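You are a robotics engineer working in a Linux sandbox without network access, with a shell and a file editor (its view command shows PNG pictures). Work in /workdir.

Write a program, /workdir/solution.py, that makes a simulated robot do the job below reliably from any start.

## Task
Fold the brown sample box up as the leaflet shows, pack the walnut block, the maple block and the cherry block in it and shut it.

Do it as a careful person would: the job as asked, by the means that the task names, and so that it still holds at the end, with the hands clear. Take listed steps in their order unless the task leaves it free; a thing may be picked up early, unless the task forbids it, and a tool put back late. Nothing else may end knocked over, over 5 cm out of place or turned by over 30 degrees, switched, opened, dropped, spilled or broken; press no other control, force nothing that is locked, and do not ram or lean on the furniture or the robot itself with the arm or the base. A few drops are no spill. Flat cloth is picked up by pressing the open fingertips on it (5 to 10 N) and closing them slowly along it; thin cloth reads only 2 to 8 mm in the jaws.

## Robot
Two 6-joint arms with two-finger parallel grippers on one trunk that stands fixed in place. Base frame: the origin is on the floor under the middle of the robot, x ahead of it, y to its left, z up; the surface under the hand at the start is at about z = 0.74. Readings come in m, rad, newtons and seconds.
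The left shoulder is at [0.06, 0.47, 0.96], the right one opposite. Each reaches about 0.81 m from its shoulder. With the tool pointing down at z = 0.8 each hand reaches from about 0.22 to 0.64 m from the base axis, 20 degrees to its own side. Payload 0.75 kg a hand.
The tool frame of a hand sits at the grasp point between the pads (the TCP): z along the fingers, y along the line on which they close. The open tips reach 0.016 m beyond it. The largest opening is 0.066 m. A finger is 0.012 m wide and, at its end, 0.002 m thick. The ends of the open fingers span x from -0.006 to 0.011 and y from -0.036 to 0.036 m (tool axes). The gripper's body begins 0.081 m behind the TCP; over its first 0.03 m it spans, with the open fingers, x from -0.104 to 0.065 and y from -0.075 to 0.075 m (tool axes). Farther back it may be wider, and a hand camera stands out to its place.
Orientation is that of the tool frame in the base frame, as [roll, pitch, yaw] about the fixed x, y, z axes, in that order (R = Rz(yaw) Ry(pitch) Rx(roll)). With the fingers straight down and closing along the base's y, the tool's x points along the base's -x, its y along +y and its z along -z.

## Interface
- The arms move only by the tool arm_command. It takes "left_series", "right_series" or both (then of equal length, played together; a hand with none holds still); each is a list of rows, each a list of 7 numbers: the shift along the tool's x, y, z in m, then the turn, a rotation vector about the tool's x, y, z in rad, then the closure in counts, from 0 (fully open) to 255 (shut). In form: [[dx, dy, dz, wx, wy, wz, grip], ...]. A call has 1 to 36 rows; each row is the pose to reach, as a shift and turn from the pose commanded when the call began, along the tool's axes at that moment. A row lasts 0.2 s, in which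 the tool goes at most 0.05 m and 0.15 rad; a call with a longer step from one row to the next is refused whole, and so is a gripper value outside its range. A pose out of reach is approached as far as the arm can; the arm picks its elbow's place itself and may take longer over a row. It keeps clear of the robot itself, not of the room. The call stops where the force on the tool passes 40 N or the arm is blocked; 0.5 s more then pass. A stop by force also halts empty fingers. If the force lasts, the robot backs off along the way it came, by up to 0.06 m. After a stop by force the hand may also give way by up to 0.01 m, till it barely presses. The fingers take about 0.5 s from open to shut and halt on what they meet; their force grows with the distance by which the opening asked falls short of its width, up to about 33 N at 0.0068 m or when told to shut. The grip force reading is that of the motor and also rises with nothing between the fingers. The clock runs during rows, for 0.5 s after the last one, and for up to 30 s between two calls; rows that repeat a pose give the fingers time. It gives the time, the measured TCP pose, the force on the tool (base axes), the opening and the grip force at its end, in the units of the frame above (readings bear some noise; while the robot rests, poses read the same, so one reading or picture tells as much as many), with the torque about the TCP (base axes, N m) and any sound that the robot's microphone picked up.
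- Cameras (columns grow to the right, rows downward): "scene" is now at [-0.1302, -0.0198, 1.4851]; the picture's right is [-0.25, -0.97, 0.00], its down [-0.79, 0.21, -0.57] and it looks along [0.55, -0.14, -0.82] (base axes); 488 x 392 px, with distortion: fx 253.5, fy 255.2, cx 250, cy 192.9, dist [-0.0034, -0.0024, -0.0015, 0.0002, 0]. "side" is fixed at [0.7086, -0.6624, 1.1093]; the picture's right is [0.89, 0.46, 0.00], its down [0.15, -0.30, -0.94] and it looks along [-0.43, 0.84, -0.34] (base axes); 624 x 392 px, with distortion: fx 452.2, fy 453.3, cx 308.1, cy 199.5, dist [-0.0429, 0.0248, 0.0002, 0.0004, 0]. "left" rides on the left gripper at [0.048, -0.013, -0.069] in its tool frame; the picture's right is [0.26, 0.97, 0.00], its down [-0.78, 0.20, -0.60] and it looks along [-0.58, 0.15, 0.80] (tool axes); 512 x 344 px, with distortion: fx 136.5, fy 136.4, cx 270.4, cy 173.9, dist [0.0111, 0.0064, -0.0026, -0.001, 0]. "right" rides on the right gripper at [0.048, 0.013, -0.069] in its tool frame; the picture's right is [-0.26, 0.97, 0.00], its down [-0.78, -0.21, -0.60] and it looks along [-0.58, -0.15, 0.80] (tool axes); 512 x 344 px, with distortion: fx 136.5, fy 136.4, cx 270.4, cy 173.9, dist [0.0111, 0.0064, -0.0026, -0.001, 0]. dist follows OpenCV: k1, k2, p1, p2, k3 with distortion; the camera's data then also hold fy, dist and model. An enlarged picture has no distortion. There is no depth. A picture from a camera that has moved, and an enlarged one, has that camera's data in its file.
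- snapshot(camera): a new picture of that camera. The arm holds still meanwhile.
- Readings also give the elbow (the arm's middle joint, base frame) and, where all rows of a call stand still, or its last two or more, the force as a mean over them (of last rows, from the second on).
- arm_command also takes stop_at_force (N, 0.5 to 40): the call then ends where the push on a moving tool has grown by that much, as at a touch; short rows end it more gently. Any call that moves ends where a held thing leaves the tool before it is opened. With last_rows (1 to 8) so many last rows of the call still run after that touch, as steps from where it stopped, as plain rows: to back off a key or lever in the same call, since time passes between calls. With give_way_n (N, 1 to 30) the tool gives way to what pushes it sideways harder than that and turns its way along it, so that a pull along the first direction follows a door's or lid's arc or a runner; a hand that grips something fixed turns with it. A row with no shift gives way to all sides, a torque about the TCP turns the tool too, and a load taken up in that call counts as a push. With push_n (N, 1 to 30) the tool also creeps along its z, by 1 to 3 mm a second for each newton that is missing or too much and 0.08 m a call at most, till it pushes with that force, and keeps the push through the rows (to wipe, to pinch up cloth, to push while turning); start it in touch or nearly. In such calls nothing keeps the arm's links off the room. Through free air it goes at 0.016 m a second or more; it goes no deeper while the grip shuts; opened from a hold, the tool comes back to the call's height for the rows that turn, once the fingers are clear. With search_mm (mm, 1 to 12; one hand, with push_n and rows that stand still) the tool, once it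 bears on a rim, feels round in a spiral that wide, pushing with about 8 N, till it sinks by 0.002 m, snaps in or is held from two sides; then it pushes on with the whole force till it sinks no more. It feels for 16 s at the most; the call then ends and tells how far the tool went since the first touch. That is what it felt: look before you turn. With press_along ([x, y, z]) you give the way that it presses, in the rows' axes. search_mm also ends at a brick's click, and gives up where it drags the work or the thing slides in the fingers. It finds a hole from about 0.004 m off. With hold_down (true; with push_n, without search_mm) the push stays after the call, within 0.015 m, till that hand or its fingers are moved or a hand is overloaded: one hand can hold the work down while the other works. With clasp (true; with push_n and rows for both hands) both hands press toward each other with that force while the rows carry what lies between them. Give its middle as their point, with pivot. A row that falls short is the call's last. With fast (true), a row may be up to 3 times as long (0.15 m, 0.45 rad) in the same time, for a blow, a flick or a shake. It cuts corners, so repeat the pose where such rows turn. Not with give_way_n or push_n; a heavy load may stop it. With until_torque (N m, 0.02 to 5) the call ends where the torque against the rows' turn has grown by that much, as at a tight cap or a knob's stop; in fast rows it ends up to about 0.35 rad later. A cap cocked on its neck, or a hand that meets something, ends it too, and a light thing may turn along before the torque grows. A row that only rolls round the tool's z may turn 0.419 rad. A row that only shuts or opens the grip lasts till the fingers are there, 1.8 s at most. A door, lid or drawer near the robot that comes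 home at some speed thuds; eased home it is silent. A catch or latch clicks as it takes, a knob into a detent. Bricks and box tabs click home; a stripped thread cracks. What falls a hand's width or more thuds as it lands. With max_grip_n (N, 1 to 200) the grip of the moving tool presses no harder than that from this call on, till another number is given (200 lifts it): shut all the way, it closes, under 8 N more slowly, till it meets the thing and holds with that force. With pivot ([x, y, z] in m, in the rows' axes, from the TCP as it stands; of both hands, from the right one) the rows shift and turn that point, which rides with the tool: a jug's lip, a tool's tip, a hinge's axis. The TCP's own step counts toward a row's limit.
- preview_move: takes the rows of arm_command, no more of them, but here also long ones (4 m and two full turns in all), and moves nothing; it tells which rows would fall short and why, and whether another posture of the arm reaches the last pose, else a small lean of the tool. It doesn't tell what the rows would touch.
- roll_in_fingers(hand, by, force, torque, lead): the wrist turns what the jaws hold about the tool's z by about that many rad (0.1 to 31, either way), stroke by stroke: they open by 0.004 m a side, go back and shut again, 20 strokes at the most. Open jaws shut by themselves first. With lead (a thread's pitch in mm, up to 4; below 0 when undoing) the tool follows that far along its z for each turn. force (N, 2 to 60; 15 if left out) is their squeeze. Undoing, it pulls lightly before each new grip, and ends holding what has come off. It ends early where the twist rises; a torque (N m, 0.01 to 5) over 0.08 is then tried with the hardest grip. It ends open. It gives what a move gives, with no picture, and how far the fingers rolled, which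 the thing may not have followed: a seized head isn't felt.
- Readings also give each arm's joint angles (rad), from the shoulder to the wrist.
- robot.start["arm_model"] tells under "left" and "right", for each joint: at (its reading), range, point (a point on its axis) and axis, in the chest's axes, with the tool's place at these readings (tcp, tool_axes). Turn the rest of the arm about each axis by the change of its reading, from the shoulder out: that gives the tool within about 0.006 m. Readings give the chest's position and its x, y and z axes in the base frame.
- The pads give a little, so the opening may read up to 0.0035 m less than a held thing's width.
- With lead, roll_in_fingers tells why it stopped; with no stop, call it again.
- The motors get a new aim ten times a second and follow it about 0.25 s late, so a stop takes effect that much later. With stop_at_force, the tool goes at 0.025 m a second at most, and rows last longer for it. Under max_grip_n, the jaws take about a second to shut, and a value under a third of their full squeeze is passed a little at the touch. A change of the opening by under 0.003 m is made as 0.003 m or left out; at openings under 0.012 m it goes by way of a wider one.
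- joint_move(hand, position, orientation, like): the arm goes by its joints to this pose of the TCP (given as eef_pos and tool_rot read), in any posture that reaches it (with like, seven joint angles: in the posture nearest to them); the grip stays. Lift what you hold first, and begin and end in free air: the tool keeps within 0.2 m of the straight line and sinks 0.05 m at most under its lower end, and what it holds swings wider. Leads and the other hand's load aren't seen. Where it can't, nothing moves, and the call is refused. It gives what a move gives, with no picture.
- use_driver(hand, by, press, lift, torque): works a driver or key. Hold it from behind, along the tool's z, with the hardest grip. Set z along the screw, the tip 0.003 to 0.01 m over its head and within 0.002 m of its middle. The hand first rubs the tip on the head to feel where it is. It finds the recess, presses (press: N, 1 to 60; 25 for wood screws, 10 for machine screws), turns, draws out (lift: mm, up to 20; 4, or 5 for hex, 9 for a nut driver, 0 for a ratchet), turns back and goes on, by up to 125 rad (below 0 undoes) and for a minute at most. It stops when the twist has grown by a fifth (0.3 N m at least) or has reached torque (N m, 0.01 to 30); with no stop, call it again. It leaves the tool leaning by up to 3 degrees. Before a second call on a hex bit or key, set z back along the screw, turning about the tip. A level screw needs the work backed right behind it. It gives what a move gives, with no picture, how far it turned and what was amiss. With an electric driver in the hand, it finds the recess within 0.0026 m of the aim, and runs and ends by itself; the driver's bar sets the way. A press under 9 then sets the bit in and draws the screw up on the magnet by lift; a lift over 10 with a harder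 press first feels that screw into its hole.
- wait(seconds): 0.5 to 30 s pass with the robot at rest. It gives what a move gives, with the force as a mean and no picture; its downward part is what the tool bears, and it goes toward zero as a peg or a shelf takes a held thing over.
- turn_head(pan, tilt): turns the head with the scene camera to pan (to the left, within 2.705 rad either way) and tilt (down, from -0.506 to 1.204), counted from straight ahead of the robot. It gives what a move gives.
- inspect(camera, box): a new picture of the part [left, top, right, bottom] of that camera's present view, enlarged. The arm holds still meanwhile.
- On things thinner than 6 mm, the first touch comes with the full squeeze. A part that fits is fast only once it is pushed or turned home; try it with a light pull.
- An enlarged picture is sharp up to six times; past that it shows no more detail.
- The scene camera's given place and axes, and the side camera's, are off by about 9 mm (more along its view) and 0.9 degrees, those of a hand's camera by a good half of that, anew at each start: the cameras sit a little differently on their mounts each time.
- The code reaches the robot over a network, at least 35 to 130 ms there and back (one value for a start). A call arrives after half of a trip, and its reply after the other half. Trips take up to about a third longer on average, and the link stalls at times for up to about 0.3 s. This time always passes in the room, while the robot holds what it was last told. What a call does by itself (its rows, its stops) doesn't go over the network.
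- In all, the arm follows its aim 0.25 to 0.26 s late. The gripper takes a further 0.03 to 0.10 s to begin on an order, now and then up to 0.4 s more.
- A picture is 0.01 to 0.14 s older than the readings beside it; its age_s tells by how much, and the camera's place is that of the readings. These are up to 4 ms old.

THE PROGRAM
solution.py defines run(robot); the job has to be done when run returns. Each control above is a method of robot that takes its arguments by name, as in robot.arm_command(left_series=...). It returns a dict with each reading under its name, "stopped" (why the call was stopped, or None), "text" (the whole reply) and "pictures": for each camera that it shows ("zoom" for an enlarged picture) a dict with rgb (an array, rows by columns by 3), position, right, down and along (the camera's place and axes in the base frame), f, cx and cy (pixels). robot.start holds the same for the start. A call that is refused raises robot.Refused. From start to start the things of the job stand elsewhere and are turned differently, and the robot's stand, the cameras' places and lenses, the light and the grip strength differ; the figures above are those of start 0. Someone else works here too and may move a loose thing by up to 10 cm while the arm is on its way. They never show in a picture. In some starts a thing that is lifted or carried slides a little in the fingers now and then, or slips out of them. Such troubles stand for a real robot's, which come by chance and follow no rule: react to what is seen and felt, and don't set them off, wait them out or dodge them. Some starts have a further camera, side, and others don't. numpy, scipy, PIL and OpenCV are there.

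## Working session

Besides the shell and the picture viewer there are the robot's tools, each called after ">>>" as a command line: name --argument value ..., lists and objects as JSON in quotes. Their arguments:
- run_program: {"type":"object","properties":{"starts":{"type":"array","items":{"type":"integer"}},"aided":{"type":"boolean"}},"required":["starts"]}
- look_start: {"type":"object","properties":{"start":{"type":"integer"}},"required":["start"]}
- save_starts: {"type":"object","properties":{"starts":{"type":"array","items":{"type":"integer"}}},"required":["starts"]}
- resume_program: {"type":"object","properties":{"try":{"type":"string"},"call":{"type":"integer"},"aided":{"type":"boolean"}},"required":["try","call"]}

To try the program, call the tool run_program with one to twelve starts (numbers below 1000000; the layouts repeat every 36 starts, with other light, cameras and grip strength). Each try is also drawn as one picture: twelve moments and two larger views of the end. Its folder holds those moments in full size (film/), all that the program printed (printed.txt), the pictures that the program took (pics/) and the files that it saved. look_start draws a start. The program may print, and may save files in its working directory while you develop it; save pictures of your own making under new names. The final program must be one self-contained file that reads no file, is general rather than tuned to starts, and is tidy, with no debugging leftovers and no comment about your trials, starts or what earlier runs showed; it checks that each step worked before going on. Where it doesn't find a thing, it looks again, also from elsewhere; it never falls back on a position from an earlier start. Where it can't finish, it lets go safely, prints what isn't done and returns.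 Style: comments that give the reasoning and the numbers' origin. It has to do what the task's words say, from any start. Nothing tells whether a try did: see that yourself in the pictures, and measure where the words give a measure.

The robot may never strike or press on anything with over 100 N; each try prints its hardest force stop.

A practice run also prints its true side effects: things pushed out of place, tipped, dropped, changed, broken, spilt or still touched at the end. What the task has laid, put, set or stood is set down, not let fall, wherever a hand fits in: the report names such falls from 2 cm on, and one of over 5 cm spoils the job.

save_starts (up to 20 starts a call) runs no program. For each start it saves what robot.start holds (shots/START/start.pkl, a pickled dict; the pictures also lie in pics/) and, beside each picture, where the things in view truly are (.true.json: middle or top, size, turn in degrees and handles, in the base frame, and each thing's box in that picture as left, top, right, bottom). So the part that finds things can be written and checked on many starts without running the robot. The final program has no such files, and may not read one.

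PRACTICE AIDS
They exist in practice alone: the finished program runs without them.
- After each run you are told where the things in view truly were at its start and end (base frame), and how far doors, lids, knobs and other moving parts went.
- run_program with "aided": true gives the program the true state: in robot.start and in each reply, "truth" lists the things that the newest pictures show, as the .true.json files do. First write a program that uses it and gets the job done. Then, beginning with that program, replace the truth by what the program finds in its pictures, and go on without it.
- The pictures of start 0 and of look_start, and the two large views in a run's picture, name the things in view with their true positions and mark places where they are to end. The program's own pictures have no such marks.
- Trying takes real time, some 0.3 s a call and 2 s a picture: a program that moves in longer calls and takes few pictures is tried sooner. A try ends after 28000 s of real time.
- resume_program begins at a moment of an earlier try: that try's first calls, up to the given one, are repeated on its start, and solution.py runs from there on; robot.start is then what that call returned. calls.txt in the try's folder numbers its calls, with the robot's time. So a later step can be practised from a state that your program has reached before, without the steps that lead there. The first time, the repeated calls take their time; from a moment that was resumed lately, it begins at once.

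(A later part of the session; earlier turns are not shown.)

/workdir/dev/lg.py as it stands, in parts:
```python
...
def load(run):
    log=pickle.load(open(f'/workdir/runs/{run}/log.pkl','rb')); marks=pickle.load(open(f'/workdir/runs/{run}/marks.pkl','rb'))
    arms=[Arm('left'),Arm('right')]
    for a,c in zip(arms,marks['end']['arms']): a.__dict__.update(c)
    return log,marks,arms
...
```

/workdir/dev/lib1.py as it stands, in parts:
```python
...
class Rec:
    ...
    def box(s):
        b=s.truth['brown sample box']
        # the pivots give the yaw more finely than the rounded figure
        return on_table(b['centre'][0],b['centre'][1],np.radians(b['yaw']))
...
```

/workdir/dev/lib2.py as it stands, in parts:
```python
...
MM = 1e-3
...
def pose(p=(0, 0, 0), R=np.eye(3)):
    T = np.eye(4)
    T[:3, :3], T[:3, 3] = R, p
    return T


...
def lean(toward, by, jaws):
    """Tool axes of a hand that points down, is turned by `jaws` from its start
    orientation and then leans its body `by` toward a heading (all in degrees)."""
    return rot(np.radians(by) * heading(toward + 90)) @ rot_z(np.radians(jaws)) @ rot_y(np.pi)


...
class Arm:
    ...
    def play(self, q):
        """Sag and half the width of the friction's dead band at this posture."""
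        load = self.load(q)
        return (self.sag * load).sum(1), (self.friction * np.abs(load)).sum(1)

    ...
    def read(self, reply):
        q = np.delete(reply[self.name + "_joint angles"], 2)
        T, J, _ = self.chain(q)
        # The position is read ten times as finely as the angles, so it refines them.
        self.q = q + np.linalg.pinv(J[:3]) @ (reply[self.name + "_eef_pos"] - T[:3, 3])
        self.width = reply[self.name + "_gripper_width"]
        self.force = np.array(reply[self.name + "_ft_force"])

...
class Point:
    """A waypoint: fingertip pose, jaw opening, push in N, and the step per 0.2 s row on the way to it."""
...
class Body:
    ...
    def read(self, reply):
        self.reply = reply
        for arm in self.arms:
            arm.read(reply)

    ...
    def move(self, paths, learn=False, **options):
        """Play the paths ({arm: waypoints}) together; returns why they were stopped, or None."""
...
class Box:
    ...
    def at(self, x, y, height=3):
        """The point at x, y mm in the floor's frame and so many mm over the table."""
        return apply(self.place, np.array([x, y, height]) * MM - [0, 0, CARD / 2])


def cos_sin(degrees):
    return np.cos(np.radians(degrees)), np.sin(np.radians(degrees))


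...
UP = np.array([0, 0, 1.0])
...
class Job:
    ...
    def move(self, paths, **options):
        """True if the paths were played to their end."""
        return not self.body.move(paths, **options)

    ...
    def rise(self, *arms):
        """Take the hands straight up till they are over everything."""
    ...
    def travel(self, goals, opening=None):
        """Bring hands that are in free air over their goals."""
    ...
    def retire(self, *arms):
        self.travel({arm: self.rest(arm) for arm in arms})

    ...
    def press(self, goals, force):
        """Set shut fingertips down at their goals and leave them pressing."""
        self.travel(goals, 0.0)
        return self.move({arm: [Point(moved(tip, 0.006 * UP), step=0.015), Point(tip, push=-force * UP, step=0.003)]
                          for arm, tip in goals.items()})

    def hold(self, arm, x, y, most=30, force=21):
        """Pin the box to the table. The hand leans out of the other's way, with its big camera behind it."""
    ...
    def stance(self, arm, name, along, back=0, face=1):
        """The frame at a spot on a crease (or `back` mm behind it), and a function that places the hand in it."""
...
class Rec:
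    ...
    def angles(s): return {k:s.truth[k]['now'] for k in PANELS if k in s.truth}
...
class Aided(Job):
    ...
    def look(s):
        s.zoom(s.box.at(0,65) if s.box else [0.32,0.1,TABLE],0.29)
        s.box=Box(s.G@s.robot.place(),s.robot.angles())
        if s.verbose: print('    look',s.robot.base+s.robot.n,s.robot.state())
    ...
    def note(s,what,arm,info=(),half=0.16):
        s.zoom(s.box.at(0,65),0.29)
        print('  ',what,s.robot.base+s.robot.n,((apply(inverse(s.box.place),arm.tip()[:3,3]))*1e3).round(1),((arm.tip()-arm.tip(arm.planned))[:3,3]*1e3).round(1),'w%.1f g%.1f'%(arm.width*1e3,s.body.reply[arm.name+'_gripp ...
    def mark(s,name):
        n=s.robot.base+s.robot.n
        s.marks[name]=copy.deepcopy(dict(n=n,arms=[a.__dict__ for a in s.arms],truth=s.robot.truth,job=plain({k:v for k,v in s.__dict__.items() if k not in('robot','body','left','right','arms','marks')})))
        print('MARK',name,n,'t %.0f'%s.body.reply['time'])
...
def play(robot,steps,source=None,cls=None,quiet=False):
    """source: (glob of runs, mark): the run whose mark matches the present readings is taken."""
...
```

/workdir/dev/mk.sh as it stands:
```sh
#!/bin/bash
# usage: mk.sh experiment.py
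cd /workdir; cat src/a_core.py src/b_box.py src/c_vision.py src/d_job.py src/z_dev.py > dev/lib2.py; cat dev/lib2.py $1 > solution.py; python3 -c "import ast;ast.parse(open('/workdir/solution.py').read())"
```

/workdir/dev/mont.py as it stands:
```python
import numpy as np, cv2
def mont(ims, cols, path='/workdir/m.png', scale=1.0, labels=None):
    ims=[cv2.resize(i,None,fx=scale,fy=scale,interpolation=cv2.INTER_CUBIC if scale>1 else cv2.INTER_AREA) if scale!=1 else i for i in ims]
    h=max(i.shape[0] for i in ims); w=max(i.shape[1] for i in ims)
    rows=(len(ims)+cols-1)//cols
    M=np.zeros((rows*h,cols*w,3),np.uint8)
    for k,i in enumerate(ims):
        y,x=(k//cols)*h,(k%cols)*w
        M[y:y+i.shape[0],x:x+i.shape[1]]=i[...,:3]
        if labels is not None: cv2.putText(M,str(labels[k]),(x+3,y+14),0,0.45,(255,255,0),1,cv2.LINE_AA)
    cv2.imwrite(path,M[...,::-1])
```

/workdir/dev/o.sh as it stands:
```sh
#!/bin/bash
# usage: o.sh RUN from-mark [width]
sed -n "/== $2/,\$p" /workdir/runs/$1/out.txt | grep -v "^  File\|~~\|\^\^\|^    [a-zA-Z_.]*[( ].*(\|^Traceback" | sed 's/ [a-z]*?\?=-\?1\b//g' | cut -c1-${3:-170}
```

>>> resume_program --try "031_start5" --call 248 --aided true

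```text
start 5: the program ran to its end; ended at 597 s after 32 calls; force stops 0; side effects: none; picture: runs/032_start5/film.png
truly, at the start (base frame, m): brown sample box middle [0.329, 0.026, 0.741], turned 23.0 degrees; walnut block middle [0.564, 0.159, 0.749], turned -75.0 degrees; brown sample box inside top [0.328, 0.028, 0.743], turned 23.0 degrees; maple block middle [0.552, 0.032, 0.749], turned -17.0 degrees; cherry block middle [0.608, -0.079, 0.749], turned -91.0 degrees; brown sample box left front ear middle [0.276, -0.113, 0.741], turned to -0.0 degrees (shut 90.0, open 0.0); brown sample box inner wall middle [0.391, -0.117, 0.741], turned to 0.0 degrees (shut 90.0, open 0.0); brown sample box wall top middle [0.381, -0.093, 0.741], turned to -0.0 degrees (shut 90.0, open 0.0); brown sample box front wall middle [0.371, -0.069, 0.741], turned to -0.0 degrees (shut 90.0, open 0.0); brown sample box left side middle [0.234, -0.015, 0.741], turned to 0.0 degrees (shut 90.0, open 0.0); brown sample box right front ear middle [0.467, -0.03, 0.741], turned to -0.0 degrees (shut 90.0, open 0.0); brown sample box back wall middle [0.288, 0.122, 0.741], turned to -0.0 degrees (shut 90.0, open 0.0); brown sample box left back ear middle [0.193, 0.08, 0.741], turned to 0.0 degrees (shut 90.0, open 0.0); brown sample box lid middle [0.248, 0.213, 0.741], turned to -0.0 degrees (shut 90.0, open 0.0); brown sample box left lid wing middle [0.161, 0.178, 0.741], turned to 0.0 degrees (shut 90.0, open 0.0); brown sample box right side middle [0.425, 0.068, 0.741], turned to 0.0 degrees (shut 90.0, open 0.0)
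truly, at the end (base frame, m): brown sample box middle [0.385, -0.038, 0.742], turned 0.0 degrees; walnut block middle [0.531, 0.337, 0.749], turned 0.0 degrees; brown sample box inside top [0.385, -0.036, 0.743], turned 0.0 degrees; maple block middle [0.529, 0.418, 0.749], turned 0.0 degrees; cherry block middle [0.532, -0.336, 0.749], turned -179.0 degrees; brown sample box lid flap middle [0.387, 0.26, 0.742], turned to 0.0 degrees (shut 90.0, open 0.0); brown sample box left lid wing middle [0.292, 0.169, 0.742], turned to 1.4 degrees (shut 90.0, open 0.0); brown sample box wall top middle [0.385, -0.116, 0.788], turned to 69.9 degrees (shut 90.0, open 0.0); brown sample box lid middle [0.386, 0.166, 0.742], turned to -0.0 degrees (shut 90.0, open 0.0); brown sample box left front ear middle [0.332, -0.116, 0.764], turned to 89.6 degrees (shut 90.0, open 0.0); brown sample box front wall middle [0.385, -0.119, 0.764], turned to 89.7 degrees (shut 90.0, open 0.0); brown sample box inner wall middle [0.385, -0.112, 0.767], turned to 107.9 degrees (shut 90.0, open 0.0); brown sample box right front ear middle [0.438, -0.116, 0.765], turned to 89.6 degrees (shut 90.0, open 0.0); brown sample box right lid wing middle [0.481, 0.168, 0.742], turned to 1.2 degrees (shut 90.0, open 0.0); brown sample box back wall middle [0.386, 0.067, 0.742], turned to 0.0 degrees (shut 90.0, open 0.0); brown sample box left side middle [0.304, -0.037, 0.764], turned to 90.4 degrees (shut 90.0, open 0.0)
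truly, parts that move: brown sample box left front ear turns from 90 (shut) to 0 (open) degrees: -0 at the start, -31.4 to 162.4 on the way, 89.6 at the end; brown sample box inner wall turns from 90 (shut) to 0 (open) degrees: 0 at the start, 0 to 109.7 on the way, 107.9 at the end; brown sample box wall top turns from 90 (shut) to 0 (open) degrees: -0 at the start, -0 to 97.6 on the way, 69.9 at the end; brown sample box front wall turns from 90 (shut) to 0 (open) degrees: -0 at the start, -0 to 90.1 on the way, 89.7 at the end; brown sample box left side turns from 90 (shut) to 0 (open) degrees: 0 at the start, 0 to 92.1 on the way, 90.4 at the end; brown sample box right front ear turns from 90 (shut) to 0 (open) degrees: -0 at the start, -11.7 to 163 on the way, 89.6 at the end; brown sample box back wall turns from 90 (shut) to 0 (open) degrees: -0 at the start, -0.6 to 0.1 on the way, 0 at the end; brown sample box left back ear turns from 90 (shut) to 0 (open) degrees: 0 at the start, -31.4 to 164.3 on the way, 84.1 at the end
real s 63 calls 32
```

```bash
cd /workdir && dev/o.sh 032_start5 roll 200
```

```text
== roll
    look 251 [0.385, -0.036] y0 t0 fw=37 wt=13 fs=84 ns=86 ffe=84 nfe=83 fbe=83 nbe=84
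   roll 255 [  0.6 -68.6  14.5] [0.6 0.9 0.8] w29.0 g1.6 [-11.  -11.2   6.8] [0.386, -0.037] y0 t0 fw=90 wt=98 iw=48 fs=90 ns=90 ffe=91 nfe=91 fbe=83 nbe=84
MARK rolled 255 t 571
   squeeze 8 257 [  0.  -71.3   9.5] [0.  2.7 0.5] w23.5 g6.9 [6.1 9.6 9.2] [0.386, -0.037] y0 t0 fw=90 wt=98 iw=59 fs=90 ns=90 ffe=90 nfe=90 fbe=83 nbe=84
   squeeze 14 259 [  0.1 -71.7   9.5] [0.1 2.3 0.5] w22.8 g13.1 [ 5.7  8.3 11. ] [0.386, -0.037] y0 t0 fw=89 wt=97 iw=60 fs=90 ns=90 ffe=90 nfe=90 fbe=83 nbe=84
   squeeze 20 261 [  0.2 -72.    9.4] [0.2 2.  0.4] w22.1 g16.0 [5.1 6.5 9.2] [0.386, -0.037] y0 t0 fw=89 wt=96 iw=62 fs=90 ns=90 ffe=90 nfe=90 fbe=83 nbe=84
   squeeze 200 263 [  0.3 -72.5   9.4] [0.3 1.5 0.4] w21.1 g25.7 [ 2.1  3.1 10. ] [0.386, -0.037] y0 t0 fw=89 wt=93 iw=67 fs=89 ns=90 ffe=90 nfe=90 fbe=83 nbe=84
   lift 11 265 [  0.3 -78.6  10.9] [ 0.3 -3.1 -0.1] w8.4 g27.3 [11.   9.4 -5.9] [0.386, -0.037] y0 t0 fw=90 wt=71 iw=110 fs=89 ns=90 ffe=90 nfe=90 fbe=83 nbe=84
   lift 13 267 [  0.2 -78.7  11. ] [ 0.2 -2.2 -2. ] w8.4 g27.6 [  7.8   8.4 -10.3] [0.386, -0.037] y0 t0 fw=90 wt=71 iw=110 fs=89 ns=90 ffe=90 nfe=90 fbe=83 nbe=84
   lift 15 269 [ -0.1 -78.9  11. ] [-0.1 -1.4 -4. ] w8.4 g27.2 [ 11.7  13.9 -12.4] [0.386, -0.037] y0 t0 fw=90 wt=71 iw=110 fs=89 ns=90 ffe=90 nfe=90 fbe=83 nbe=84
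   lift 17 271 [ -0.7 -79.4  11.2] [-0.7 -0.9 -5.8] w8.4 g27.6 [ 14.6  17.  -14.5] [0.385, -0.037] y0 t0 fw=90 wt=70 iw=110 fs=89 ns=90 ffe=90 nfe=90 fbe=83 nbe=84
   lift 13 273 [ -1.  -79.5  10.8] [-1.  -1.  -2.2] w8.4 g27.5 [0.  1.1 4.9] [0.385, -0.038] y0 t0 fw=90 wt=70 iw=110 fs=89 ns=90 ffe=90 nfe=90 fbe=83 nbe=84
   lift 9 275 [ -0.9 -79.3  10.7] [-0.9 -0.8  1.7] w8.4 g27.4 [ 1.5  2.7 12.9] [0.385, -0.038] y0 t0 fw=90 wt=70 iw=110 fs=89 ns=90 ffe=90 nfe=90 fbe=83 nbe=84
   open 277 [ -1.3 -80.9   6.5] [-1.3 -2.4 -2.5] w30.2 g0.1 [-3.1 -1.3  5. ] [0.385, -0.038] y0 t0 fw=90 wt=70 iw=108 fs=89 ns=90 ffe=90 nfe=90 fbe=83 nbe=84
    look 280 [0.385, -0.038] y0 t0 fw=90 wt=70 iw=108 fs?=89 ns=90 ffe=90 nfe=90 fbe?=83 nbe?=84
MARK roll 280 t 596
MARK end 280 t 596
```

```bash
cd /workdir && cat > dev/x3.py <<'E'
def roll(self):
    arm = self.right
    crease, hand = self.stance(arm, "front wall", 0)
    def point(u, z, width, tilt, push, opening=None):
        c, s = cos_sin(tilt)
        return Point(hand(u + width * c, z - width * s, width, tilt, 0), width * MM if opening is None else opening, push, step=0.006)
    self.move({arm: [point(-17,9,19,0,(0,0,0),0.0)]*5},max_grip_n=200); self.note("squeeze", arm)
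    self.move({arm: [point(-12,12,14,0,(0,0,0),0.0)]*3}); self.note("lift", arm)
    for g in (16,11,8,6):
        self.move({arm: [point(-8,10,10,0,(0,0,0),0.0)]*6},max_grip_n=g); self.note("ease %d"%g, arm)
    for g,f in ((8,10),(12,15),(200,25)):
        self.move({arm: [point(-8,10,10,0,-f*UP,0.0)]*6},max_grip_n=g); self.note("down %d"%g, arm)
    tip = point(-8,10,10,0,(0,0,0)).tip
    self.move({arm: [Point(tip,dwell=1),Point(tip, 0.03, dwell=1)]})
    self.note("open", arm)
    self.rise(arm)
    self.press({arm:pose(self.box.at(0,-75,47),lean(-90,10,-90))},25); self.note("pressed",arm)
    self.rise(*self.arms); self.retire(*self.arms); self.look()
def run(robot):
    play(robot,[roll],('032_*','rolled'),quiet=True)
E
dev/mk.sh dev/x3.py
```

```text
(no output)
```

>>> resume_program --try "032_start5" --call 255 --aided true

```text
start 5: the program ran to its end; ended at 606 s after 27 calls; force stops 0; side effects: none; picture: runs/033_start5/film.png
truly, at the start (base frame, m): brown sample box middle [0.329, 0.026, 0.741], turned 23.0 degrees; walnut block middle [0.564, 0.159, 0.749], turned -75.0 degrees; brown sample box inside top [0.328, 0.028, 0.743], turned 23.0 degrees; maple block middle [0.552, 0.032, 0.749], turned -17.0 degrees; cherry block middle [0.608, -0.079, 0.749], turned -91.0 degrees; brown sample box left front ear middle [0.276, -0.113, 0.741], turned to -0.0 degrees (shut 90.0, open 0.0); brown sample box inner wall middle [0.391, -0.117, 0.741], turned to 0.0 degrees (shut 90.0, open 0.0); brown sample box wall top middle [0.381, -0.093, 0.741], turned to -0.0 degrees (shut 90.0, open 0.0); brown sample box front wall middle [0.371, -0.069, 0.741], turned to -0.0 degrees (shut 90.0, open 0.0); brown sample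 box left side middle [0.234, -0.015, 0.741], turned to 0.0 degrees (shut 90.0, open 0.0); brown sample box right front ear middle [0.467, -0.03, 0.741], turned to -0.0 degrees (shut 90.0, open 0.0); brown sample box back wall middle [0.288, 0.122, 0.741], turned to -0.0 degrees (shut 90.0, open 0.0); brown sample box left back ear middle [0.193, 0.08, 0.741], turned to 0.0 degrees (shut 90.0, open 0.0); brown sample box lid middle [0.248, 0.213, 0.741], turned to -0.0 degrees (shut 90.0, open 0.0); brown sample box left lid wing middle [0.161, 0.178, 0.741], turned to 0.0 degrees (shut 90.0, open 0.0); brown sample box right side middle [0.425, 0.068, 0.741], turned to 0.0 degrees (shut 90.0, open 0.0)
truly, at the end (base frame, m): brown sample box middle [0.386, -0.037, 0.742], turned 0.0 degrees; walnut block middle [0.531, 0.337, 0.749], turned 0.0 degrees; brown sample box inside top [0.386, -0.036, 0.743], turned 0.0 degrees; maple block middle [0.529, 0.418, 0.749], turned 0.0 degrees; cherry block middle [0.532, -0.336, 0.749], turned -179.0 degrees; brown sample box lid flap middle [0.386, 0.26, 0.742], turned to 0.0 degrees (shut 90.0, open 0.0); brown sample box wall top middle [0.386, -0.151, 0.776], turned to 53.4 degrees (shut 90.0, open 0.0); brown sample box inner wall middle [0.386, -0.132, 0.792], turned to 48.0 degrees (shut 90.0, open 0.0); brown sample box left lid wing middle [0.292, 0.169, 0.742], turned to 1.3 degrees (shut 90.0, open 0.0); brown sample box lid middle [0.386, 0.166, 0.742], turned to -0.0 degrees (shut 90.0, open 0.0); brown sample box front wall middle [0.386, -0.135, 0.757], turned to 44.0 degrees (shut 90.0, open 0.0); brown sample box left front ear middle [0.333, -0.117, 0.764], turned to 87.5 degrees (shut 90.0, open 0.0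); brown sample box right front ear middle [0.44, -0.119, 0.765], turned to 83.8 degrees (shut 90.0, open 0.0); brown sample box right lid wing middle [0.48, 0.169, 0.742], turned to 1.2 degrees (shut 90.0, open 0.0); brown sample box left side middle [0.305, -0.037, 0.764], turned to 90.8 degrees (shut 90.0, open 0.0); brown sample box back wall middle [0.386, 0.067, 0.742], turned to 0.0 degrees (shut 90.0, open 0.0)
truly, parts that move: brown sample box left front ear turns from 90 (shut) to 0 (open) degrees: -0 at the start, -0 to 91.1 on the way, 87.5 at the end; brown sample box inner wall turns from 90 (shut) to 0 (open) degrees: 0 at the start, 0 to 85.5 on the way, 48 at the end; brown sample box wall top turns from 90 (shut) to 0 (open) degrees: -0 at the start, -0 to 97.6 on the way, 53.4 at the end; brown sample box front wall turns from 90 (shut) to 0 (open) degrees: -0 at the start, -0 to 89.9 on the way, 44 at the end; brown sample box left side turns from 90 (shut) to 0 (open) degrees: 0 at the start, 0 to 90.8 on the way, 90.8 at the end; brown sample box right front ear turns from 90 (shut) to 0 (open) degrees: -0 at the start, -0 to 91.1 on the way, 83.8 at the end; brown sample box back wall turns from 90 (shut) to 0 (open) degrees: -0 at the start, -0 to -0 on the way, 0 at the end; brown sample box left back ear turns from 90 (shut) to 0 (open) degrees: 0 at the start, 0 to 84.1 on the way, 84.1 at the end
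real s 46 calls 27
```

```bash
cd /workdir && dev/o.sh 033_start5 roll 200
```

```text
== roll
   squeeze 257 [  1.6 -72.9  13.4] [1.6 1.1 4.4] w20.2 g27.9 [ 6.6  6.9 13.9] [0.386, -0.037] y0 t0 fw=89 wt=95 iw=64 fs=90 ns=90 ffe=90 nfe=90 fbe=83 nbe=84
   lift 259 [  0.9 -74.3  14. ] [0.9 2.2 2. ] w18.5 g23.4 [14.5 16.8 -7.5] [0.386, -0.037] y0 t0 fw=88 wt=88 iw=74 fs=89 ns=90 ffe=90 nfe=90 fbe=83 nbe=84
   ease 16 261 [  0.9 -74.5  14. ] [0.9 4.  4. ] w18.5 g16.9 [10.7 13.1 -4.5] [0.386, -0.037] y0 t0 fw=88 wt=88 iw=75 fs=89 ns=90 ffe=90 nfe=90 fbe=83 nbe=84
   ease 11 263 [  1.  -74.7  14.1] [1.  3.8 4.1] w18.2 g11.7 [ 9.6 12.4 -4.4] [0.386, -0.037] y0 t0 fw=88 wt=86 iw=77 fs=89 ns=90 ffe=90 nfe=90 fbe=83 nbe=84
   ease 8 265 [  0.9 -74.6  14.1] [0.9 3.9 4.1] w18.2 g8.5 [11.6 14.5 -3.3] [0.386, -0.037] y0 t0 fw=88 wt=86 iw=77 fs=89 ns=90 ffe=90 nfe=90 fbe=83 nbe=84
   ease 6 267 [  0.9 -74.6  14.1] [0.9 3.9 4.1] w18.5 g6.8 [11.7 15.4 -3.3] [0.386, -0.037] y0 t0 fw=88 wt=86 iw=77 fs=89 ns=90 ffe=90 nfe=90 fbe=83 nbe=84
   down 8 269 [  0.9 -74.6  14. ] [0.9 3.9 4. ] w18.5 g5.9 [10.5 14.7  2.9] [0.386, -0.037] y0 t0 fw=88 wt=86 iw=77 fs=89 ns=90 ffe=90 nfe=90 fbe=83 nbe=84
   down 12 271 [  0.9 -74.7  13.8] [0.9 3.8 3.8] w18.0 g10.4 [11.2 14.5  4.8] [0.386, -0.037] y0 t0 fw=88 wt=86 iw=78 fs=89 ns=90 ffe=90 nfe=90 fbe=83 nbe=84
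   down 200 273 [  0.9 -75.4  13.6] [0.9 3.1 3.6] w16.1 g28.9 [12.4 15.4 12.6] [0.386, -0.037] y0 t0 fw=89 wt=81 iw=86 fs=89 ns=90 ffe=90 nfe=90 fbe=83 nbe=84
   open 275 [  1.5 -76.   13.9] [1.5 2.5 3.9] w30.0 g0.9 [ 4.7  5.5 -4.5] [0.386, -0.037] y0 t0 fw=88 wt=78 iw=79 fs=89 ns=90 ffe=89 nfe=90 fbe=83 nbe=84
   pressed 279 [ -0.9 -75.8  44.9] [-0.9 -0.8 -0.6] w0.0 g23.0 [ 9.6  9.3 29.1] [0.386, -0.037] y0 t0 fw=43 wt=59 iw=67 fs=91 ns=91 ffe=89 nfe=89 fbe=83 nbe=84
    look 282 [0.386, -0.037] y0 t0 fw=44 wt=53 iw=48 fs?=87 ns=91 ffe=84 nfe=88 fbe?=83 nbe?=84
MARK roll 282 t 605
MARK end 282 t 605
```

```bash
cd /workdir && cat > dev/x3.py <<'E'
def roll(self):
    arm = self.right
    self.hold(self.left, 0, 35)
    self.look()
    crease, hand = self.stance(arm, "front wall", 0)
    out = crease[:3, 0]
    def point(u, z, width, tilt, push=(0,0,0), opening=None):
        c, s = cos_sin(tilt)
        return Point(hand(u + width * c, z - width * s, width, tilt, 0), width * MM if opening is None else opening, push, step=0.006)
    path = []
    for angle in np.linspace(self.box.angles["front wall"] - 6, 90, 12):
        c, s = cos_sin(angle)
        path.append(point(94.6 * c + 3.5, 94.6 * s - 18, 40, 20, 3 * (c * UP - s * out)))
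    for angle in np.linspace(0, 90, 10)[1:]:
        c, s = cos_sin(angle)
        path.append(point(-32 * s + 3.5 * c, 45 + 32 * c + 1.5 * s, 40, 20, -8 * (c * out + s * UP) - 2 * out))
    path += [point(-37,25,40,0,-6*UP), point(-37,12,40,0,-4*UP), point(-37,2.5,40,0,-2*UP)]
    self.travel({arm: path[0].tip}, 0.04)
    self.move({arm: path}); self.note("down", arm)
    self.move({arm: [point(2.5-w,3,w,0) for w in (36,32,28,24)]}); self.note("24", arm)
    self.mark('rolled')
    self.move({arm: [point(-14,3,16,0,4*out,0.0)]+[point(-9,4,11,0,4*out+4*UP,0.0)]*4}); self.note("squeeze", arm)
    for k in range(3):
        if arm.width<0.0105: break
        self.move({arm: [point(-9,4,11,0,6*out+f*UP,0.0) for f in (12,12,-3,-3,12,12,0,0)]}); self.note("dither", arm)
    self.mark('squeezed')
    for g in (14,8,5):
        self.move({arm: [point(-8.3,3,10,0,opening=0.0)]*6},max_grip_n=g); self.note("ease %d"%g, arm)
    tip = point(-8.3,3,10,0).tip
    self.move({arm: [Point(tip, 0.014, dwell=2)]},max_grip_n=200)
    self.note("open", arm)
    self.rise(arm)
    self.press({arm:pose(self.box.at(0,-76,47),lean(-90,10,-90))},15); self.note("pressed",arm)
    self.move({arm:[Point(arm.tip(arm.planned),push=-28*UP,dwell=2)]}); self.note("pressed",arm)
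    self.rise(*self.arms); self.retire(*self.arms); self.look()
def run(robot):
    play(robot,[roll],('031_*','front_up'),quiet=True)
E
dev/mk.sh dev/x3.py
```

```text
(no output)
```

>>> resume_program --try "031_start5" --call 248 --aided true

```text
start 5: the program ran to its end; ended at 597 s after 28 calls; force stops 2, the hardest at 40 N; side effects: sample box is still touched; sample box front is still touched; sample box inner is still touched; sample box left side is still touched; picture: runs/034_start5/film.png
truly, at the start (base frame, m): brown sample box middle [0.329, 0.026, 0.741], turned 23.0 degrees; walnut block middle [0.564, 0.159, 0.749], turned -75.0 degrees; brown sample box inside top [0.328, 0.028, 0.743], turned 23.0 degrees; maple block middle [0.552, 0.032, 0.749], turned -17.0 degrees; cherry block middle [0.608, -0.079, 0.749], turned -91.0 degrees; brown sample box left front ear middle [0.276, -0.113, 0.741], turned to -0.0 degrees (shut 90.0, open 0.0); brown sample box inner wall middle [0.391, -0.117, 0.741], turned to 0.0 degrees (shut 90.0, open 0.0); brown sample box wall top middle [0.381, -0.093, 0.741], turned to -0.0 degrees (shut 90.0, open 0.0); brown sample box front wall middle [0.371, -0.069, 0.741], turned to -0.0 degrees (shut 90.0, open 0.0); brown sample box left side middle [0.234, -0.015, 0.741], turned to 0.0 degrees (shut 90.0, open 0.0); brown sample box right front ear middle [0.467, -0.03, 0.741], turned to -0.0 degrees (shut 90.0, open 0.0); brown sample box back wall middle [0.288, 0.122, 0.741], turned to -0.0 degrees (shut 90.0, open 0.0); brown sample box left back ear middle [0.193, 0.08, 0.741], turned to 0.0 degrees (shut 90.0, open 0.0); brown sample box lid middle [0.248, 0.213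, 0.741], turned to -0.0 degrees (shut 90.0, open 0.0); brown sample box left lid wing middle [0.161, 0.178, 0.741], turned to 0.0 degrees (shut 90.0, open 0.0); brown sample box right side middle [0.425, 0.068, 0.741], turned to 0.0 degrees (shut 90.0, open 0.0)
truly, at the end (base frame, m): brown sample box middle [0.399, -0.058, 0.765], turned -34.0 degrees; walnut block middle [0.531, 0.337, 0.749], turned 0.0 degrees; brown sample box inside top [0.4, -0.057, 0.766], turned -34.0 degrees; maple block middle [0.529, 0.418, 0.749], turned 0.0 degrees; cherry block middle [0.532, -0.336, 0.749], turned -179.0 degrees; brown sample box front wall middle [0.356, -0.12, 0.803], turned to 90.5 degrees (shut 90.0, open 0.0); brown sample box inner wall middle [0.36, -0.113, 0.806], turned to 122.2 degrees (shut 90.0, open 0.0); brown sample box wall top middle [0.359, -0.113, 0.826], turned to 52.0 degrees (shut 90.0, open 0.0); brown sample box left back ear middle [0.399, 0.043, 0.769], turned to 81.7 degrees (shut 90.0, open 0.0); brown sample box right front ear middle [0.401, -0.147, 0.805], turned to 89.9 degrees (shut 90.0, open 0.0); brown sample box left front ear middle [0.314, -0.088, 0.8], turned to 89.9 degrees (shut 90.0, open 0.0); brown sample box left side middle [0.333, -0.009, 0.784], turned to 89.9 degrees (shut 90.0, open 0.0); brown sample box back wall middle [0.457, 0.027, 0.748], turned to 6.6 degrees (shut 90.0, open 0.0); brown sample box right back ear middle [0.493, -0.019, 0.774], turned to 82.5 degrees (shut 90.0, open 0.0); brown sample box right side middle [0.468, -0.099, 0.791], turned to 90.2 degrees (shut 90.0, open 0.0); brown sample box lid middle [0.512, 0.109, 0.746], turned to 4.2 degrees (shut 90.0, open 0.0)
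truly, parts that move: brown sample box left front ear turns from 90 (shut) to 0 (open) degrees: -0 at the start, -0 to 90 on the way, 89.9 at the end; brown sample box inner wall turns from 90 (shut) to 0 (open) degrees: 0 at the start, 0 to 129.7 on the way, 122.2 at the end; brown sample box wall top turns from 90 (shut) to 0 (open) degrees: -0 at the start, -0 to 96.8 on the way, 52 at the end; brown sample box front wall turns from 90 (shut) to 0 (open) degrees: -0 at the start, -0 to 90.5 on the way, 90.5 at the end; brown sample box left side turns from 90 (shut) to 0 (open) degrees: 0 at the start, 0 to 90.6 on the way, 89.9 at the end; brown sample box right front ear turns from 90 (shut) to 0 (open) degrees: -0 at the start, -0 to 90 on the way, 89.9 at the end; brown sample box back wall turns from 90 (shut) to 0 (open) degrees: -0 at the start, -0 to 6.7 on the way, 6.6 at the end; brown sample box left back ear turns from 90 (shut) to 0 (open) degrees: 0 at the start, 0 to 84.1 on the way, 81.7 at the end
real s 65 calls 28
```

```bash
cd /workdir && dev/o.sh 034_start5 roll 200
```

```text
== roll
    look 251 [0.386, -0.037] y0 t0 fw=37 wt=13 fs=84 ns=86 ffe=84 nfe=83 fbe=83 nbe=84
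   down 255 [ -2.8 -63.5   2.6] [-2.8  1.   0.1] w40.3 g1.6 [1.4 3.1 5.3] [0.386, -0.038] y0 t0 fw=88 wt=97 iw=34 fs=90 ns=91 ffe=90 nfe=90 fbe=83 nbe=84
   24 257 [ -3.1 -69.3   0.2] [-3.   2.7 -2.8] w30.5 g28.8 [  5.2  11.8 -12.1] [0.386, -0.039] y0 t0 fw=85 wt=52 iw=92 fs=90 ns=91 ffe=89 nfe=89 fbe=83 nbe=84
MARK rolled 257 t 573
   squeeze 259 [ -4.2 -73.2   0.3] [-4.2  4.8 -3.7] w28.8 g24.7 [  8.2  19.9 -11. ] [0.385, -0.042] y0 t0 fw=86 wt=42 iw=103 fs=90 ns=91 ffe=89 nfe=89 fbe=83 nbe=84
   dither 261 [ -4.3 -74.9   1.3] [-4.3  3.1 -2.7] w28.1 g28.4 [10.8 23.9 -6.1] [0.385, -0.044] y0 t0 fw=86 wt=36 iw=110 fs=90 ns=91 ffe=89 nfe=89 fbe=83 nbe=84
   dither 263 [ -4.3 -75.3   1.4] [-4.3  2.7 -2.6] w27.6 g26.8 [12.7 22.5 -5.3] [0.385, -0.044] y0 t0 fw=86 wt=33 iw=113 fs=90 ns=91 ffe=89 nfe=89 fbe=83 nbe=84
   dither 265 [ -4.4 -75.9   1.2] [-4.4  2.1 -2.8] w27.6 g27.0 [12.1 23.2 -4.9] [0.384, -0.044] y0 t0 fw=87 wt=31 iw=115 fs=90 ns=91 ffe=89 nfe=89 fbe=83 nbe=84
MARK squeezed 265 t 583
   ease 14 267 [ -4.5 -75.9   1. ] [-4.5  2.3 -2. ] w27.6 g14.6 [-7.1 -1.3 -0.7] [0.384, -0.044] y0 t0 fw=87 wt=31 iw=115 fs=90 ns=91 ffe=89 nfe=89 fbe=83 nbe=84
   ease 8 269 [ -4.6 -76.    1. ] [-4.6  2.2 -2. ] w27.8 g8.8 [-8.  -1.9 -0.6] [0.384, -0.044] y0 t0 fw=87 wt=31 iw=115 fs=90 ns=91 ffe=89 nfe=89 fbe=83 nbe=84
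   ease 5 271 [ -4.6 -75.9   1. ] [-4.6  2.3 -2. ] w28.6 g6.5 [-7.3 -2.   0.6] [0.384, -0.044] y0 t0 fw=86 wt=36 iw=109 fs=90 ns=91 ffe=89 nfe=89 fbe=83 nbe=84
   open 273 [ -3.8 -78.2   0.8] [-3.8  0.  -2.2] w21.1 g28.2 [ 2.   5.8 -0.3] [0.385, -0.044] y1 t0 fw=89 wt=35 iw=123 fs=90 ns=91 ffe=90 nfe=90 fbe=83 nbe=84
  ! 274 roll ['stopped in row 7 (right hand): the force on the tool passed its limit at 40 N (the readings are from after the stop); the commanded pose is now the measured one']
  ! 276 roll ['stopped in row 11 (right hand): the force on the tool passed its limit at 40 N (the readings are from after the stop); the commanded pose is now the measured on']
    self.travel(goals, 0.0)
<run_path>.Trouble: a hand was stopped on its way: stopped in row 11 (right hand): the force on the tool passed its limit at 40 N (the readings are from after the stop); the commanded pose is now the 
MARK end 276 t 597
```

```bash
cd /workdir && python3 - <<'E'
s=open('dev/x3.py').read()
a=s.index("    path += [point(-37,25"); b=s.index("    self.mark('rolled')")
s=s[:a]+'''    for angle in np.linspace(0, 66, 12)[1:]:
        c, s = cos_sin(angle); r=min(30+angle/4.5,41)
        inward, tilt = 6.8 + r * c + 1.5 * s, 20 * max(1 - angle / 50, 0)
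        path.append(point(-inward, 44 - r * s + 1.5 * c, (inward + 2.5) / cos_sin(tilt)[0], tilt, -(2+5 * c) * UP))
    self.travel({arm: path[0].tip}, 0.04)
    self.move({arm: path}); self.note("down", arm)
'''+s[b:]
s=s.replace("[point(-14,3,16,0,4*out,0.0)]+[point(-9,4,11,0,4*out+4*UP,0.0)]*4","[point(-16,7,18,0,4*out,0.0)]*2+[point(-9,8,11,0,4*out+4*UP,0.0)]*4").replace("point(-9,4,11,0,6*out","point(-9,8,11,0,6*out").replace("point(-8.3,3,10,0","point(-8.3,6,10,0").replace("Point(tip, 0.014, dwell=2)","Point(tip, arm.width+0.007, dwell=2)")
open('dev/x3.py','w').write(s)
E
dev/mk.sh dev/x3.py
```

```text
(no output)
```

>>> resume_program --try "031_start5" --call 248 --aided true

```text
start 5: the program ran to its end; ended at 598 s after 26 calls; force stops 0; side effects: none; picture: runs/035_start5/film.png
truly, at the start (base frame, m): brown sample box middle [0.329, 0.026, 0.741], turned 23.0 degrees; walnut block middle [0.564, 0.159, 0.749], turned -75.0 degrees; brown sample box inside top [0.328, 0.028, 0.743], turned 23.0 degrees; maple block middle [0.552, 0.032, 0.749], turned -17.0 degrees; cherry block middle [0.608, -0.079, 0.749], turned -91.0 degrees; brown sample box left front ear middle [0.276, -0.113, 0.741], turned to -0.0 degrees (shut 90.0, open 0.0); brown sample box inner wall middle [0.391, -0.117, 0.741], turned to 0.0 degrees (shut 90.0, open 0.0); brown sample box wall top middle [0.381, -0.093, 0.741], turned to -0.0 degrees (shut 90.0, open 0.0); brown sample box front wall middle [0.371, -0.069, 0.741], turned to -0.0 degrees (shut 90.0, open 0.0); brown sample box left side middle [0.234, -0.015, 0.741], turned to 0.0 degrees (shut 90.0, open 0.0); brown sample box right front ear middle [0.467, -0.03, 0.741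], turned to -0.0 degrees (shut 90.0, open 0.0); brown sample box back wall middle [0.288, 0.122, 0.741], turned to -0.0 degrees (shut 90.0, open 0.0); brown sample box left back ear middle [0.193, 0.08, 0.741], turned to 0.0 degrees (shut 90.0, open 0.0); brown sample box lid middle [0.248, 0.213, 0.741], turned to -0.0 degrees (shut 90.0, open 0.0); brown sample box left lid wing middle [0.161, 0.178, 0.741], turned to 0.0 degrees (shut 90.0, open 0.0); brown sample box right side middle [0.425, 0.068, 0.741], turned to 0.0 degrees (shut 90.0, open 0.0)
truly, at the end (base frame, m): brown sample box middle [0.387, -0.034, 0.741], turned 0.0 degrees; walnut block middle [0.531, 0.337, 0.749], turned 0.0 degrees; brown sample box inside top [0.387, -0.033, 0.743], turned 0.0 degrees; maple block middle [0.529, 0.418, 0.749], turned 0.0 degrees; cherry block middle [0.532, -0.336, 0.749], turned -179.0 degrees; brown sample box lid flap middle [0.386, 0.263, 0.742], turned to 0.0 degrees (shut 90.0, open 0.0); brown sample box wall top middle [0.387, -0.143, 0.78], turned to 53.3 degrees (shut 90.0, open 0.0); brown sample box inner wall middle [0.387, -0.121, 0.791], turned to 55.9 degrees (shut 90.0, open 0.0); brown sample box left lid wing middle [0.292, 0.171, 0.742], turned to 1.4 degrees (shut 90.0, open 0.0); brown sample box lid middle [0.386, 0.169, 0.741], turned to -0.0 degrees (shut 90.0, open 0.0); brown sample box front wall middle [0.387, -0.13, 0.759], turned to 51.5 degrees (shut 90.0, open 0.0); brown sample box left front ear middle [0.334, -0.114, 0.764], turned to 87.7 degrees (shut 90.0, open 0.0); brown sample box right lid wing middle [0.48, 0.172, 0.742], turned to 1.2 degrees (shut 90.0, open 0.0); brown sample box right front ear middle [0.441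, -0.115, 0.765], turned to 85.1 degrees (shut 90.0, open 0.0); brown sample box back wall middle [0.386, 0.07, 0.741], turned to 0.0 degrees (shut 90.0, open 0.0); brown sample box left back ear middle [0.33, 0.046, 0.764], turned to 84.1 degrees (shut 90.0, open 0.0)
truly, parts that move: brown sample box left front ear turns from 90 (shut) to 0 (open) degrees: -0 at the start, -0 to 91.2 on the way, 87.7 at the end; brown sample box inner wall turns from 90 (shut) to 0 (open) degrees: 0 at the start, 0 to 110.4 on the way, 55.9 at the end; brown sample box wall top turns from 90 (shut) to 0 (open) degrees: -0 at the start, -0 to 97.9 on the way, 53.3 at the end; brown sample box front wall turns from 90 (shut) to 0 (open) degrees: -0 at the start, -0 to 90.5 on the way, 51.5 at the end; brown sample box left side turns from 90 (shut) to 0 (open) degrees: 0 at the start, 0 to 90.6 on the way, 90.6 at the end; brown sample box right front ear turns from 90 (shut) to 0 (open) degrees: -0 at the start, -0 to 91.2 on the way, 85.1 at the end; brown sample box back wall turns from 90 (shut) to 0 (open) degrees: -0 at the start, -0 to -0 on the way, 0 at the end; brown sample box left back ear turns from 90 (shut) to 0 (open) degrees: 0 at the start, 0 to 84.1 on the way, 84.1 at the end
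real s 58 calls 26
```

```bash
cd /workdir && dev/o.sh 035_start5 roll 200
```

```text
== roll
    look 251 [0.386, -0.037] y0 t0 fw=37 wt=13 fs=84 ns=86 ffe=84 nfe=83 fbe=83 nbe=84
   down 255 [ -0.3 -70.3   6.3] [-0.3  0.1 -0.8] w27.8 g0.5 [3.5 4.3 7.7] [0.386, -0.037] y0 t0 fw=90 wt=98 iw=57 fs=90 ns=91 ffe=91 nfe=91 fbe=83 nbe=84
MARK rolled 255 t 572
   squeeze 257 [  0.1 -78.6   8.1] [ 0.1 -0.6  0.1] w8.2 g28.9 [ 9.7 13.3 -9.6] [0.386, -0.038] y0 t0 fw=90 wt=70 iw=110 fs=89 ns=91 ffe=90 nfe=90 fbe=83 nbe=84
MARK squeezed 257 t 574
   ease 14 259 [  0.1 -78.4   7.8] [ 0.1 -0.2  1.8] w8.4 g15.3 [4.1 3.8 9. ] [0.386, -0.038] y0 t0 fw=90 wt=70 iw=110 fs=89 ns=91 ffe=90 nfe=90 fbe=83 nbe=84
   ease 8 261 [  0.2 -78.4   7.7] [ 0.2 -0.2  1.7] w8.9 g9.6 [-1.5 -1.1  7.9] [0.386, -0.038] y0 t0 fw=90 wt=71 iw=109 fs=89 ns=91 ffe=90 nfe=90 fbe=83 nbe=84
   ease 5 263 [  0.1 -78.4   7.7] [ 0.1 -0.2  1.7] w8.9 g6.6 [-0.3  0.2  8. ] [0.386, -0.038] y0 t0 fw=90 wt=72 iw=108 fs=89 ns=91 ffe=90 nfe=90 fbe=83 nbe=84
   open 265 [  0.6 -79.8   5. ] [ 0.6 -1.6 -1. ] w15.8 g0.0 [1.9 1.6 5. ] [0.386, -0.038] y0 t0 fw=90 wt=70 iw=108 fs=89 ns=91 ffe=90 nfe=90 fbe=83 nbe=84
   pressed 269 [ -1.1 -76.7  46. ] [-1.1 -0.7  0.5] w0.0 g21.3 [ 2.8  3.9 20. ] [0.386, -0.038] y0 t0 fw=87 wt=83 iw=58 fs=89 ns=91 ffe=89 nfe=89 fbe=83 nbe=84
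   pressed 271 [ -1.  -76.2  45.3] [-1.  -0.2 -0.2] w0.0 g20.7 [ 4.2  6.6 28.3] [0.386, -0.038] y0 t0 fw=87 wt=86 iw=56 fs=89 ns=91 ffe=89 nfe=90 fbe=83 nbe=84
    look 274 [0.387, -0.034] y0 t0 fw=52 wt=53 iw=56 fs?=87 ns?=91 ffe=85 nfe=88 fbe?=83 nbe=84
MARK roll 274 t 598
MARK end 274 t 598
```

```bash
cd /workdir && python3 - <<'E'
import sys; sys.path.insert(0,'/workdir/dev')
from lg import *
log,marks,arms=load('035_start5')
for e in log:
    if e['n']==263:
        for k,v in e['extra']['truth'].items(): print(k,{a:b for a,b in v.items() if a!='name'})
    if e['n'] in (256,): print(e['r']['text'][-400:]); print(e['r'].keys())
E
ls pics runs/006_start1/pics | head -40; ls dev/*.png *.png 2>/dev/null
```

```text
_torque: [-0.12, -0.12, -0.04]
right_gripper_width: 0.0082
right_gripper_force: 28.9
right_joint angles: [0.798, 0.705, 0.0, 1.513, 0.08, 0.908, 0.78]
right_elbow: [0.2281, -0.2981, 1.1502]
right joints allow a turn about the tool's z of: [2.269, -3.84]
chest position: [-0.0002, -0.0, 0.96]
chest axes: [[1.0, 0.0, 0.0003], [0.0, 1.0, -0.0001], [-0.0003, 0.0001, 1.0]]
head pan, tilt: [0.002, 0.998]
dict_keys(['stopped', 'text', 'time', 'left_eef_pos', 'left_tool_rot', 'left_ft_force', 'left_mean force', 'left_torque', 'left_gripper_width', 'left_gripper_force', 'left_joint angles', 'left_elbow', 'right_eef_pos', 'right_tool_rot', 'right_ft_force', 'right_mean force', 'right_torque', 'right_gripper_width', 'right_gripper_force', 'right_joint angles', 'right_elbow', "right joints allow a turn about the tool's z of", 'chest position', 'chest axes', 'head pan, tilt', 'truth', 'pictures'])
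brown sample box {'centre': [0.386, -0.038, 0.741], 'size': [0.163, 0.163, 0.003], 'yaw': 0.0, 'tilt': 0, 'foot_top_z': [0.74, 0.743]}
walnut block {'centre': [0.531, 0.337, 0.749], 'size': [0.1, 0.036, 0.018], 'yaw': 0.0, 'tilt': 0, 'foot_top_z': [0.74, 0.758]}
inside {'top': [0.386, -0.036, 0.743], 'size': [0.136, 0.126], 'yaw': 0.0}
maple block {'centre': [0.529, 0.418, 0.749], 'size': [0.1, 0.036, 0.018], 'yaw': 0.0, 'tilt': 0, 'foot_top_z': [0.74, 0.758]}
cherry block {'centre': [0.532, -0.336, 0.749], 'size': [0.1, 0.036, 0.018], 'yaw': -179.0, 'tilt': 0, 'foot_top_z': [0.74, 0.758]}
flap {'centre': [0.384, 0.262, 0.742], 'handles': [[0.384, 0.273, 0.742]], 'moves': 'turns', 'axis': [1.0, 0.0, 0.0], 'pivot': [0.384, 0.244, 0.741], 'now': 0.0, 'shut_open': [90.0, 0.0]}
inner wall {'centre': [0.387, -0.113, 0.766], 'handles': [[0.387, -0.113, 0.752]], 'moves': 'turns', 'axis': [-1.0, 0.0, 0.0], 'pivot': [0.387, -0.113, 0.789], 'now': 108.4, 'shut_open': [90.0, 0.0]}
wall top {'centre': [0.387, -0.116, 0.788], 'moves': 'turns', 'axis': [-1.0, 0.0, 0.0], 'pivot': [0.387, -0.12, 0.787], 'now': 71.8, 'shut_open': [90.0, 0.0]}
near wing {'centre': [0.291, 0.169, 0.742], 'handles': [[0.279, 0.179, 0.742]], 'moves': 'turns', 'axis': [0.0, 1.0, 0.0], 'pivot': [0.308, 0.166, 0.742], 'now': 1.4, 'shut_open': [90.0, 0.0]}
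lid {'centre': [0.386, 0.165, 0.742], 'moves': 'turns', 'axis': [1.0, 0.0, 0.0], 'pivot': [0.386, 0.089, 0.742], 'now': -0.0, 'shut_open': [90.0, 0.0]}
front wall {'centre': [0.387, -0.12, 0.764], 'moves': 'turns', 'axis': [-1.0, 0.0, 0.0], 'pivot': [0.387, -0.119, 0.741], 'now': 89.9, 'shut_open': [90.0, 0.0]}
near front ear {'centre': [0.334, -0.116, 0.764], 'handles': [[0.356, -0.117, 0.754]], 'moves': 'turns', 'axis': [0.01, 0.0, 1.0], 'pivot': [0.305, -0.116, 0.765], 'now': 89.6, 'shut_open': [90.0, 0.0]}
far front ear {'centre': [0.44, -0.116, 0.764], 'handles': [[0.418, -0.116, 0.761]], 'moves': 'turns', 'axis': [-0.02, 0.0, -1.0], 'pivot': [0.468, -0.116, 0.765], 'now': 89.6, 'shut_open': [90.0, 0.0]}
far wing {'centre': [0.479, 0.171, 0.742], 'handles': [[0.491, 0.181, 0.742]], 'moves': 'turns', 'axis': [0.0, -1.0, 0.0], 'pivot': [0.462, 0.168, 0.742], 'now': 1.2, 'shut_open': [90.0, 0.0]}
near back ear {'centre': [0.33, 0.043, 0.764], 'handles': [[0.349, 0.045, 0.754]], 'moves': 'turns', 'axis': [-0.01, 0.0, -1.0], 'pivot': [0.305, 0.04, 0.765], 'now': 84.1, 'shut_open': [90.0, 0.0]}
back wall {'centre': [0.386, 0.066, 0.742], 'moves': 'turns', 'axis': [1.0, 0.0, 0.0], 'pivot': [0.386, 0.044, 0.741], 'now': 0.0, 'shut_open': [90.0, 0.0]}
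near side {'centre': [0.305, -0.038, 0.764], 'moves': 'turns', 'axis': [0.0, 1.0, 0.0], 'pivot': [0.305, -0.038, 0.741], 'now': 90.6, 'shut_open': [90.0, 0.0]}
far side {'centre': [0.468, -0.038, 0.764], 'moves': 'turns', 'axis': [0.0, -1.0, 0.0], 'pivot': [0.468, -0.038, 0.741], 'now': 89.1, 'shut_open': [90.0, 0.0]}
far back ear {'centre': [0.443, 0.044, 0.764], 'handles': [[0.424, 0.046, 0.76]], 'moves': 'turns', 'axis': [0.02, 0.0, 1.0], 'pivot': [0.468, 0.041, 0.765], 'now': 82.8, 'shut_open': [90.0, 0.0]}
box leaflet {'centre': [0.753, -0.021, 0.873], 'size': [0.42, 0.193, 0.265], 'yaw': -87.0, 'tilt': 0, 'foot_top_z': [0.74, 1.005]}
pics:

runs/006_start1/pics:
000_left.json
000_left.png
000_right.json
000_right.png
000_scene.json
000_scene.png
000_side.json
000_side.png
004_scene.json
004_scene.png
087_zoom.json
087_zoom.png
089_zoom.json
089_zoom.png
092_zoom.json
092_zoom.png
094_zoom.json
094_zoom.png
095_left.json
095_left.png
096_zoom.json
096_zoom.png
099_zoom.json
099_zoom.png
101_zoom.json
101_zoom.png
103_zoom.json
103_zoom.png
106_zoom.json
106_zoom.png
107_left.json
107_left.png
108_zoom.json
108_zoom.png
m.png
m2.png
```

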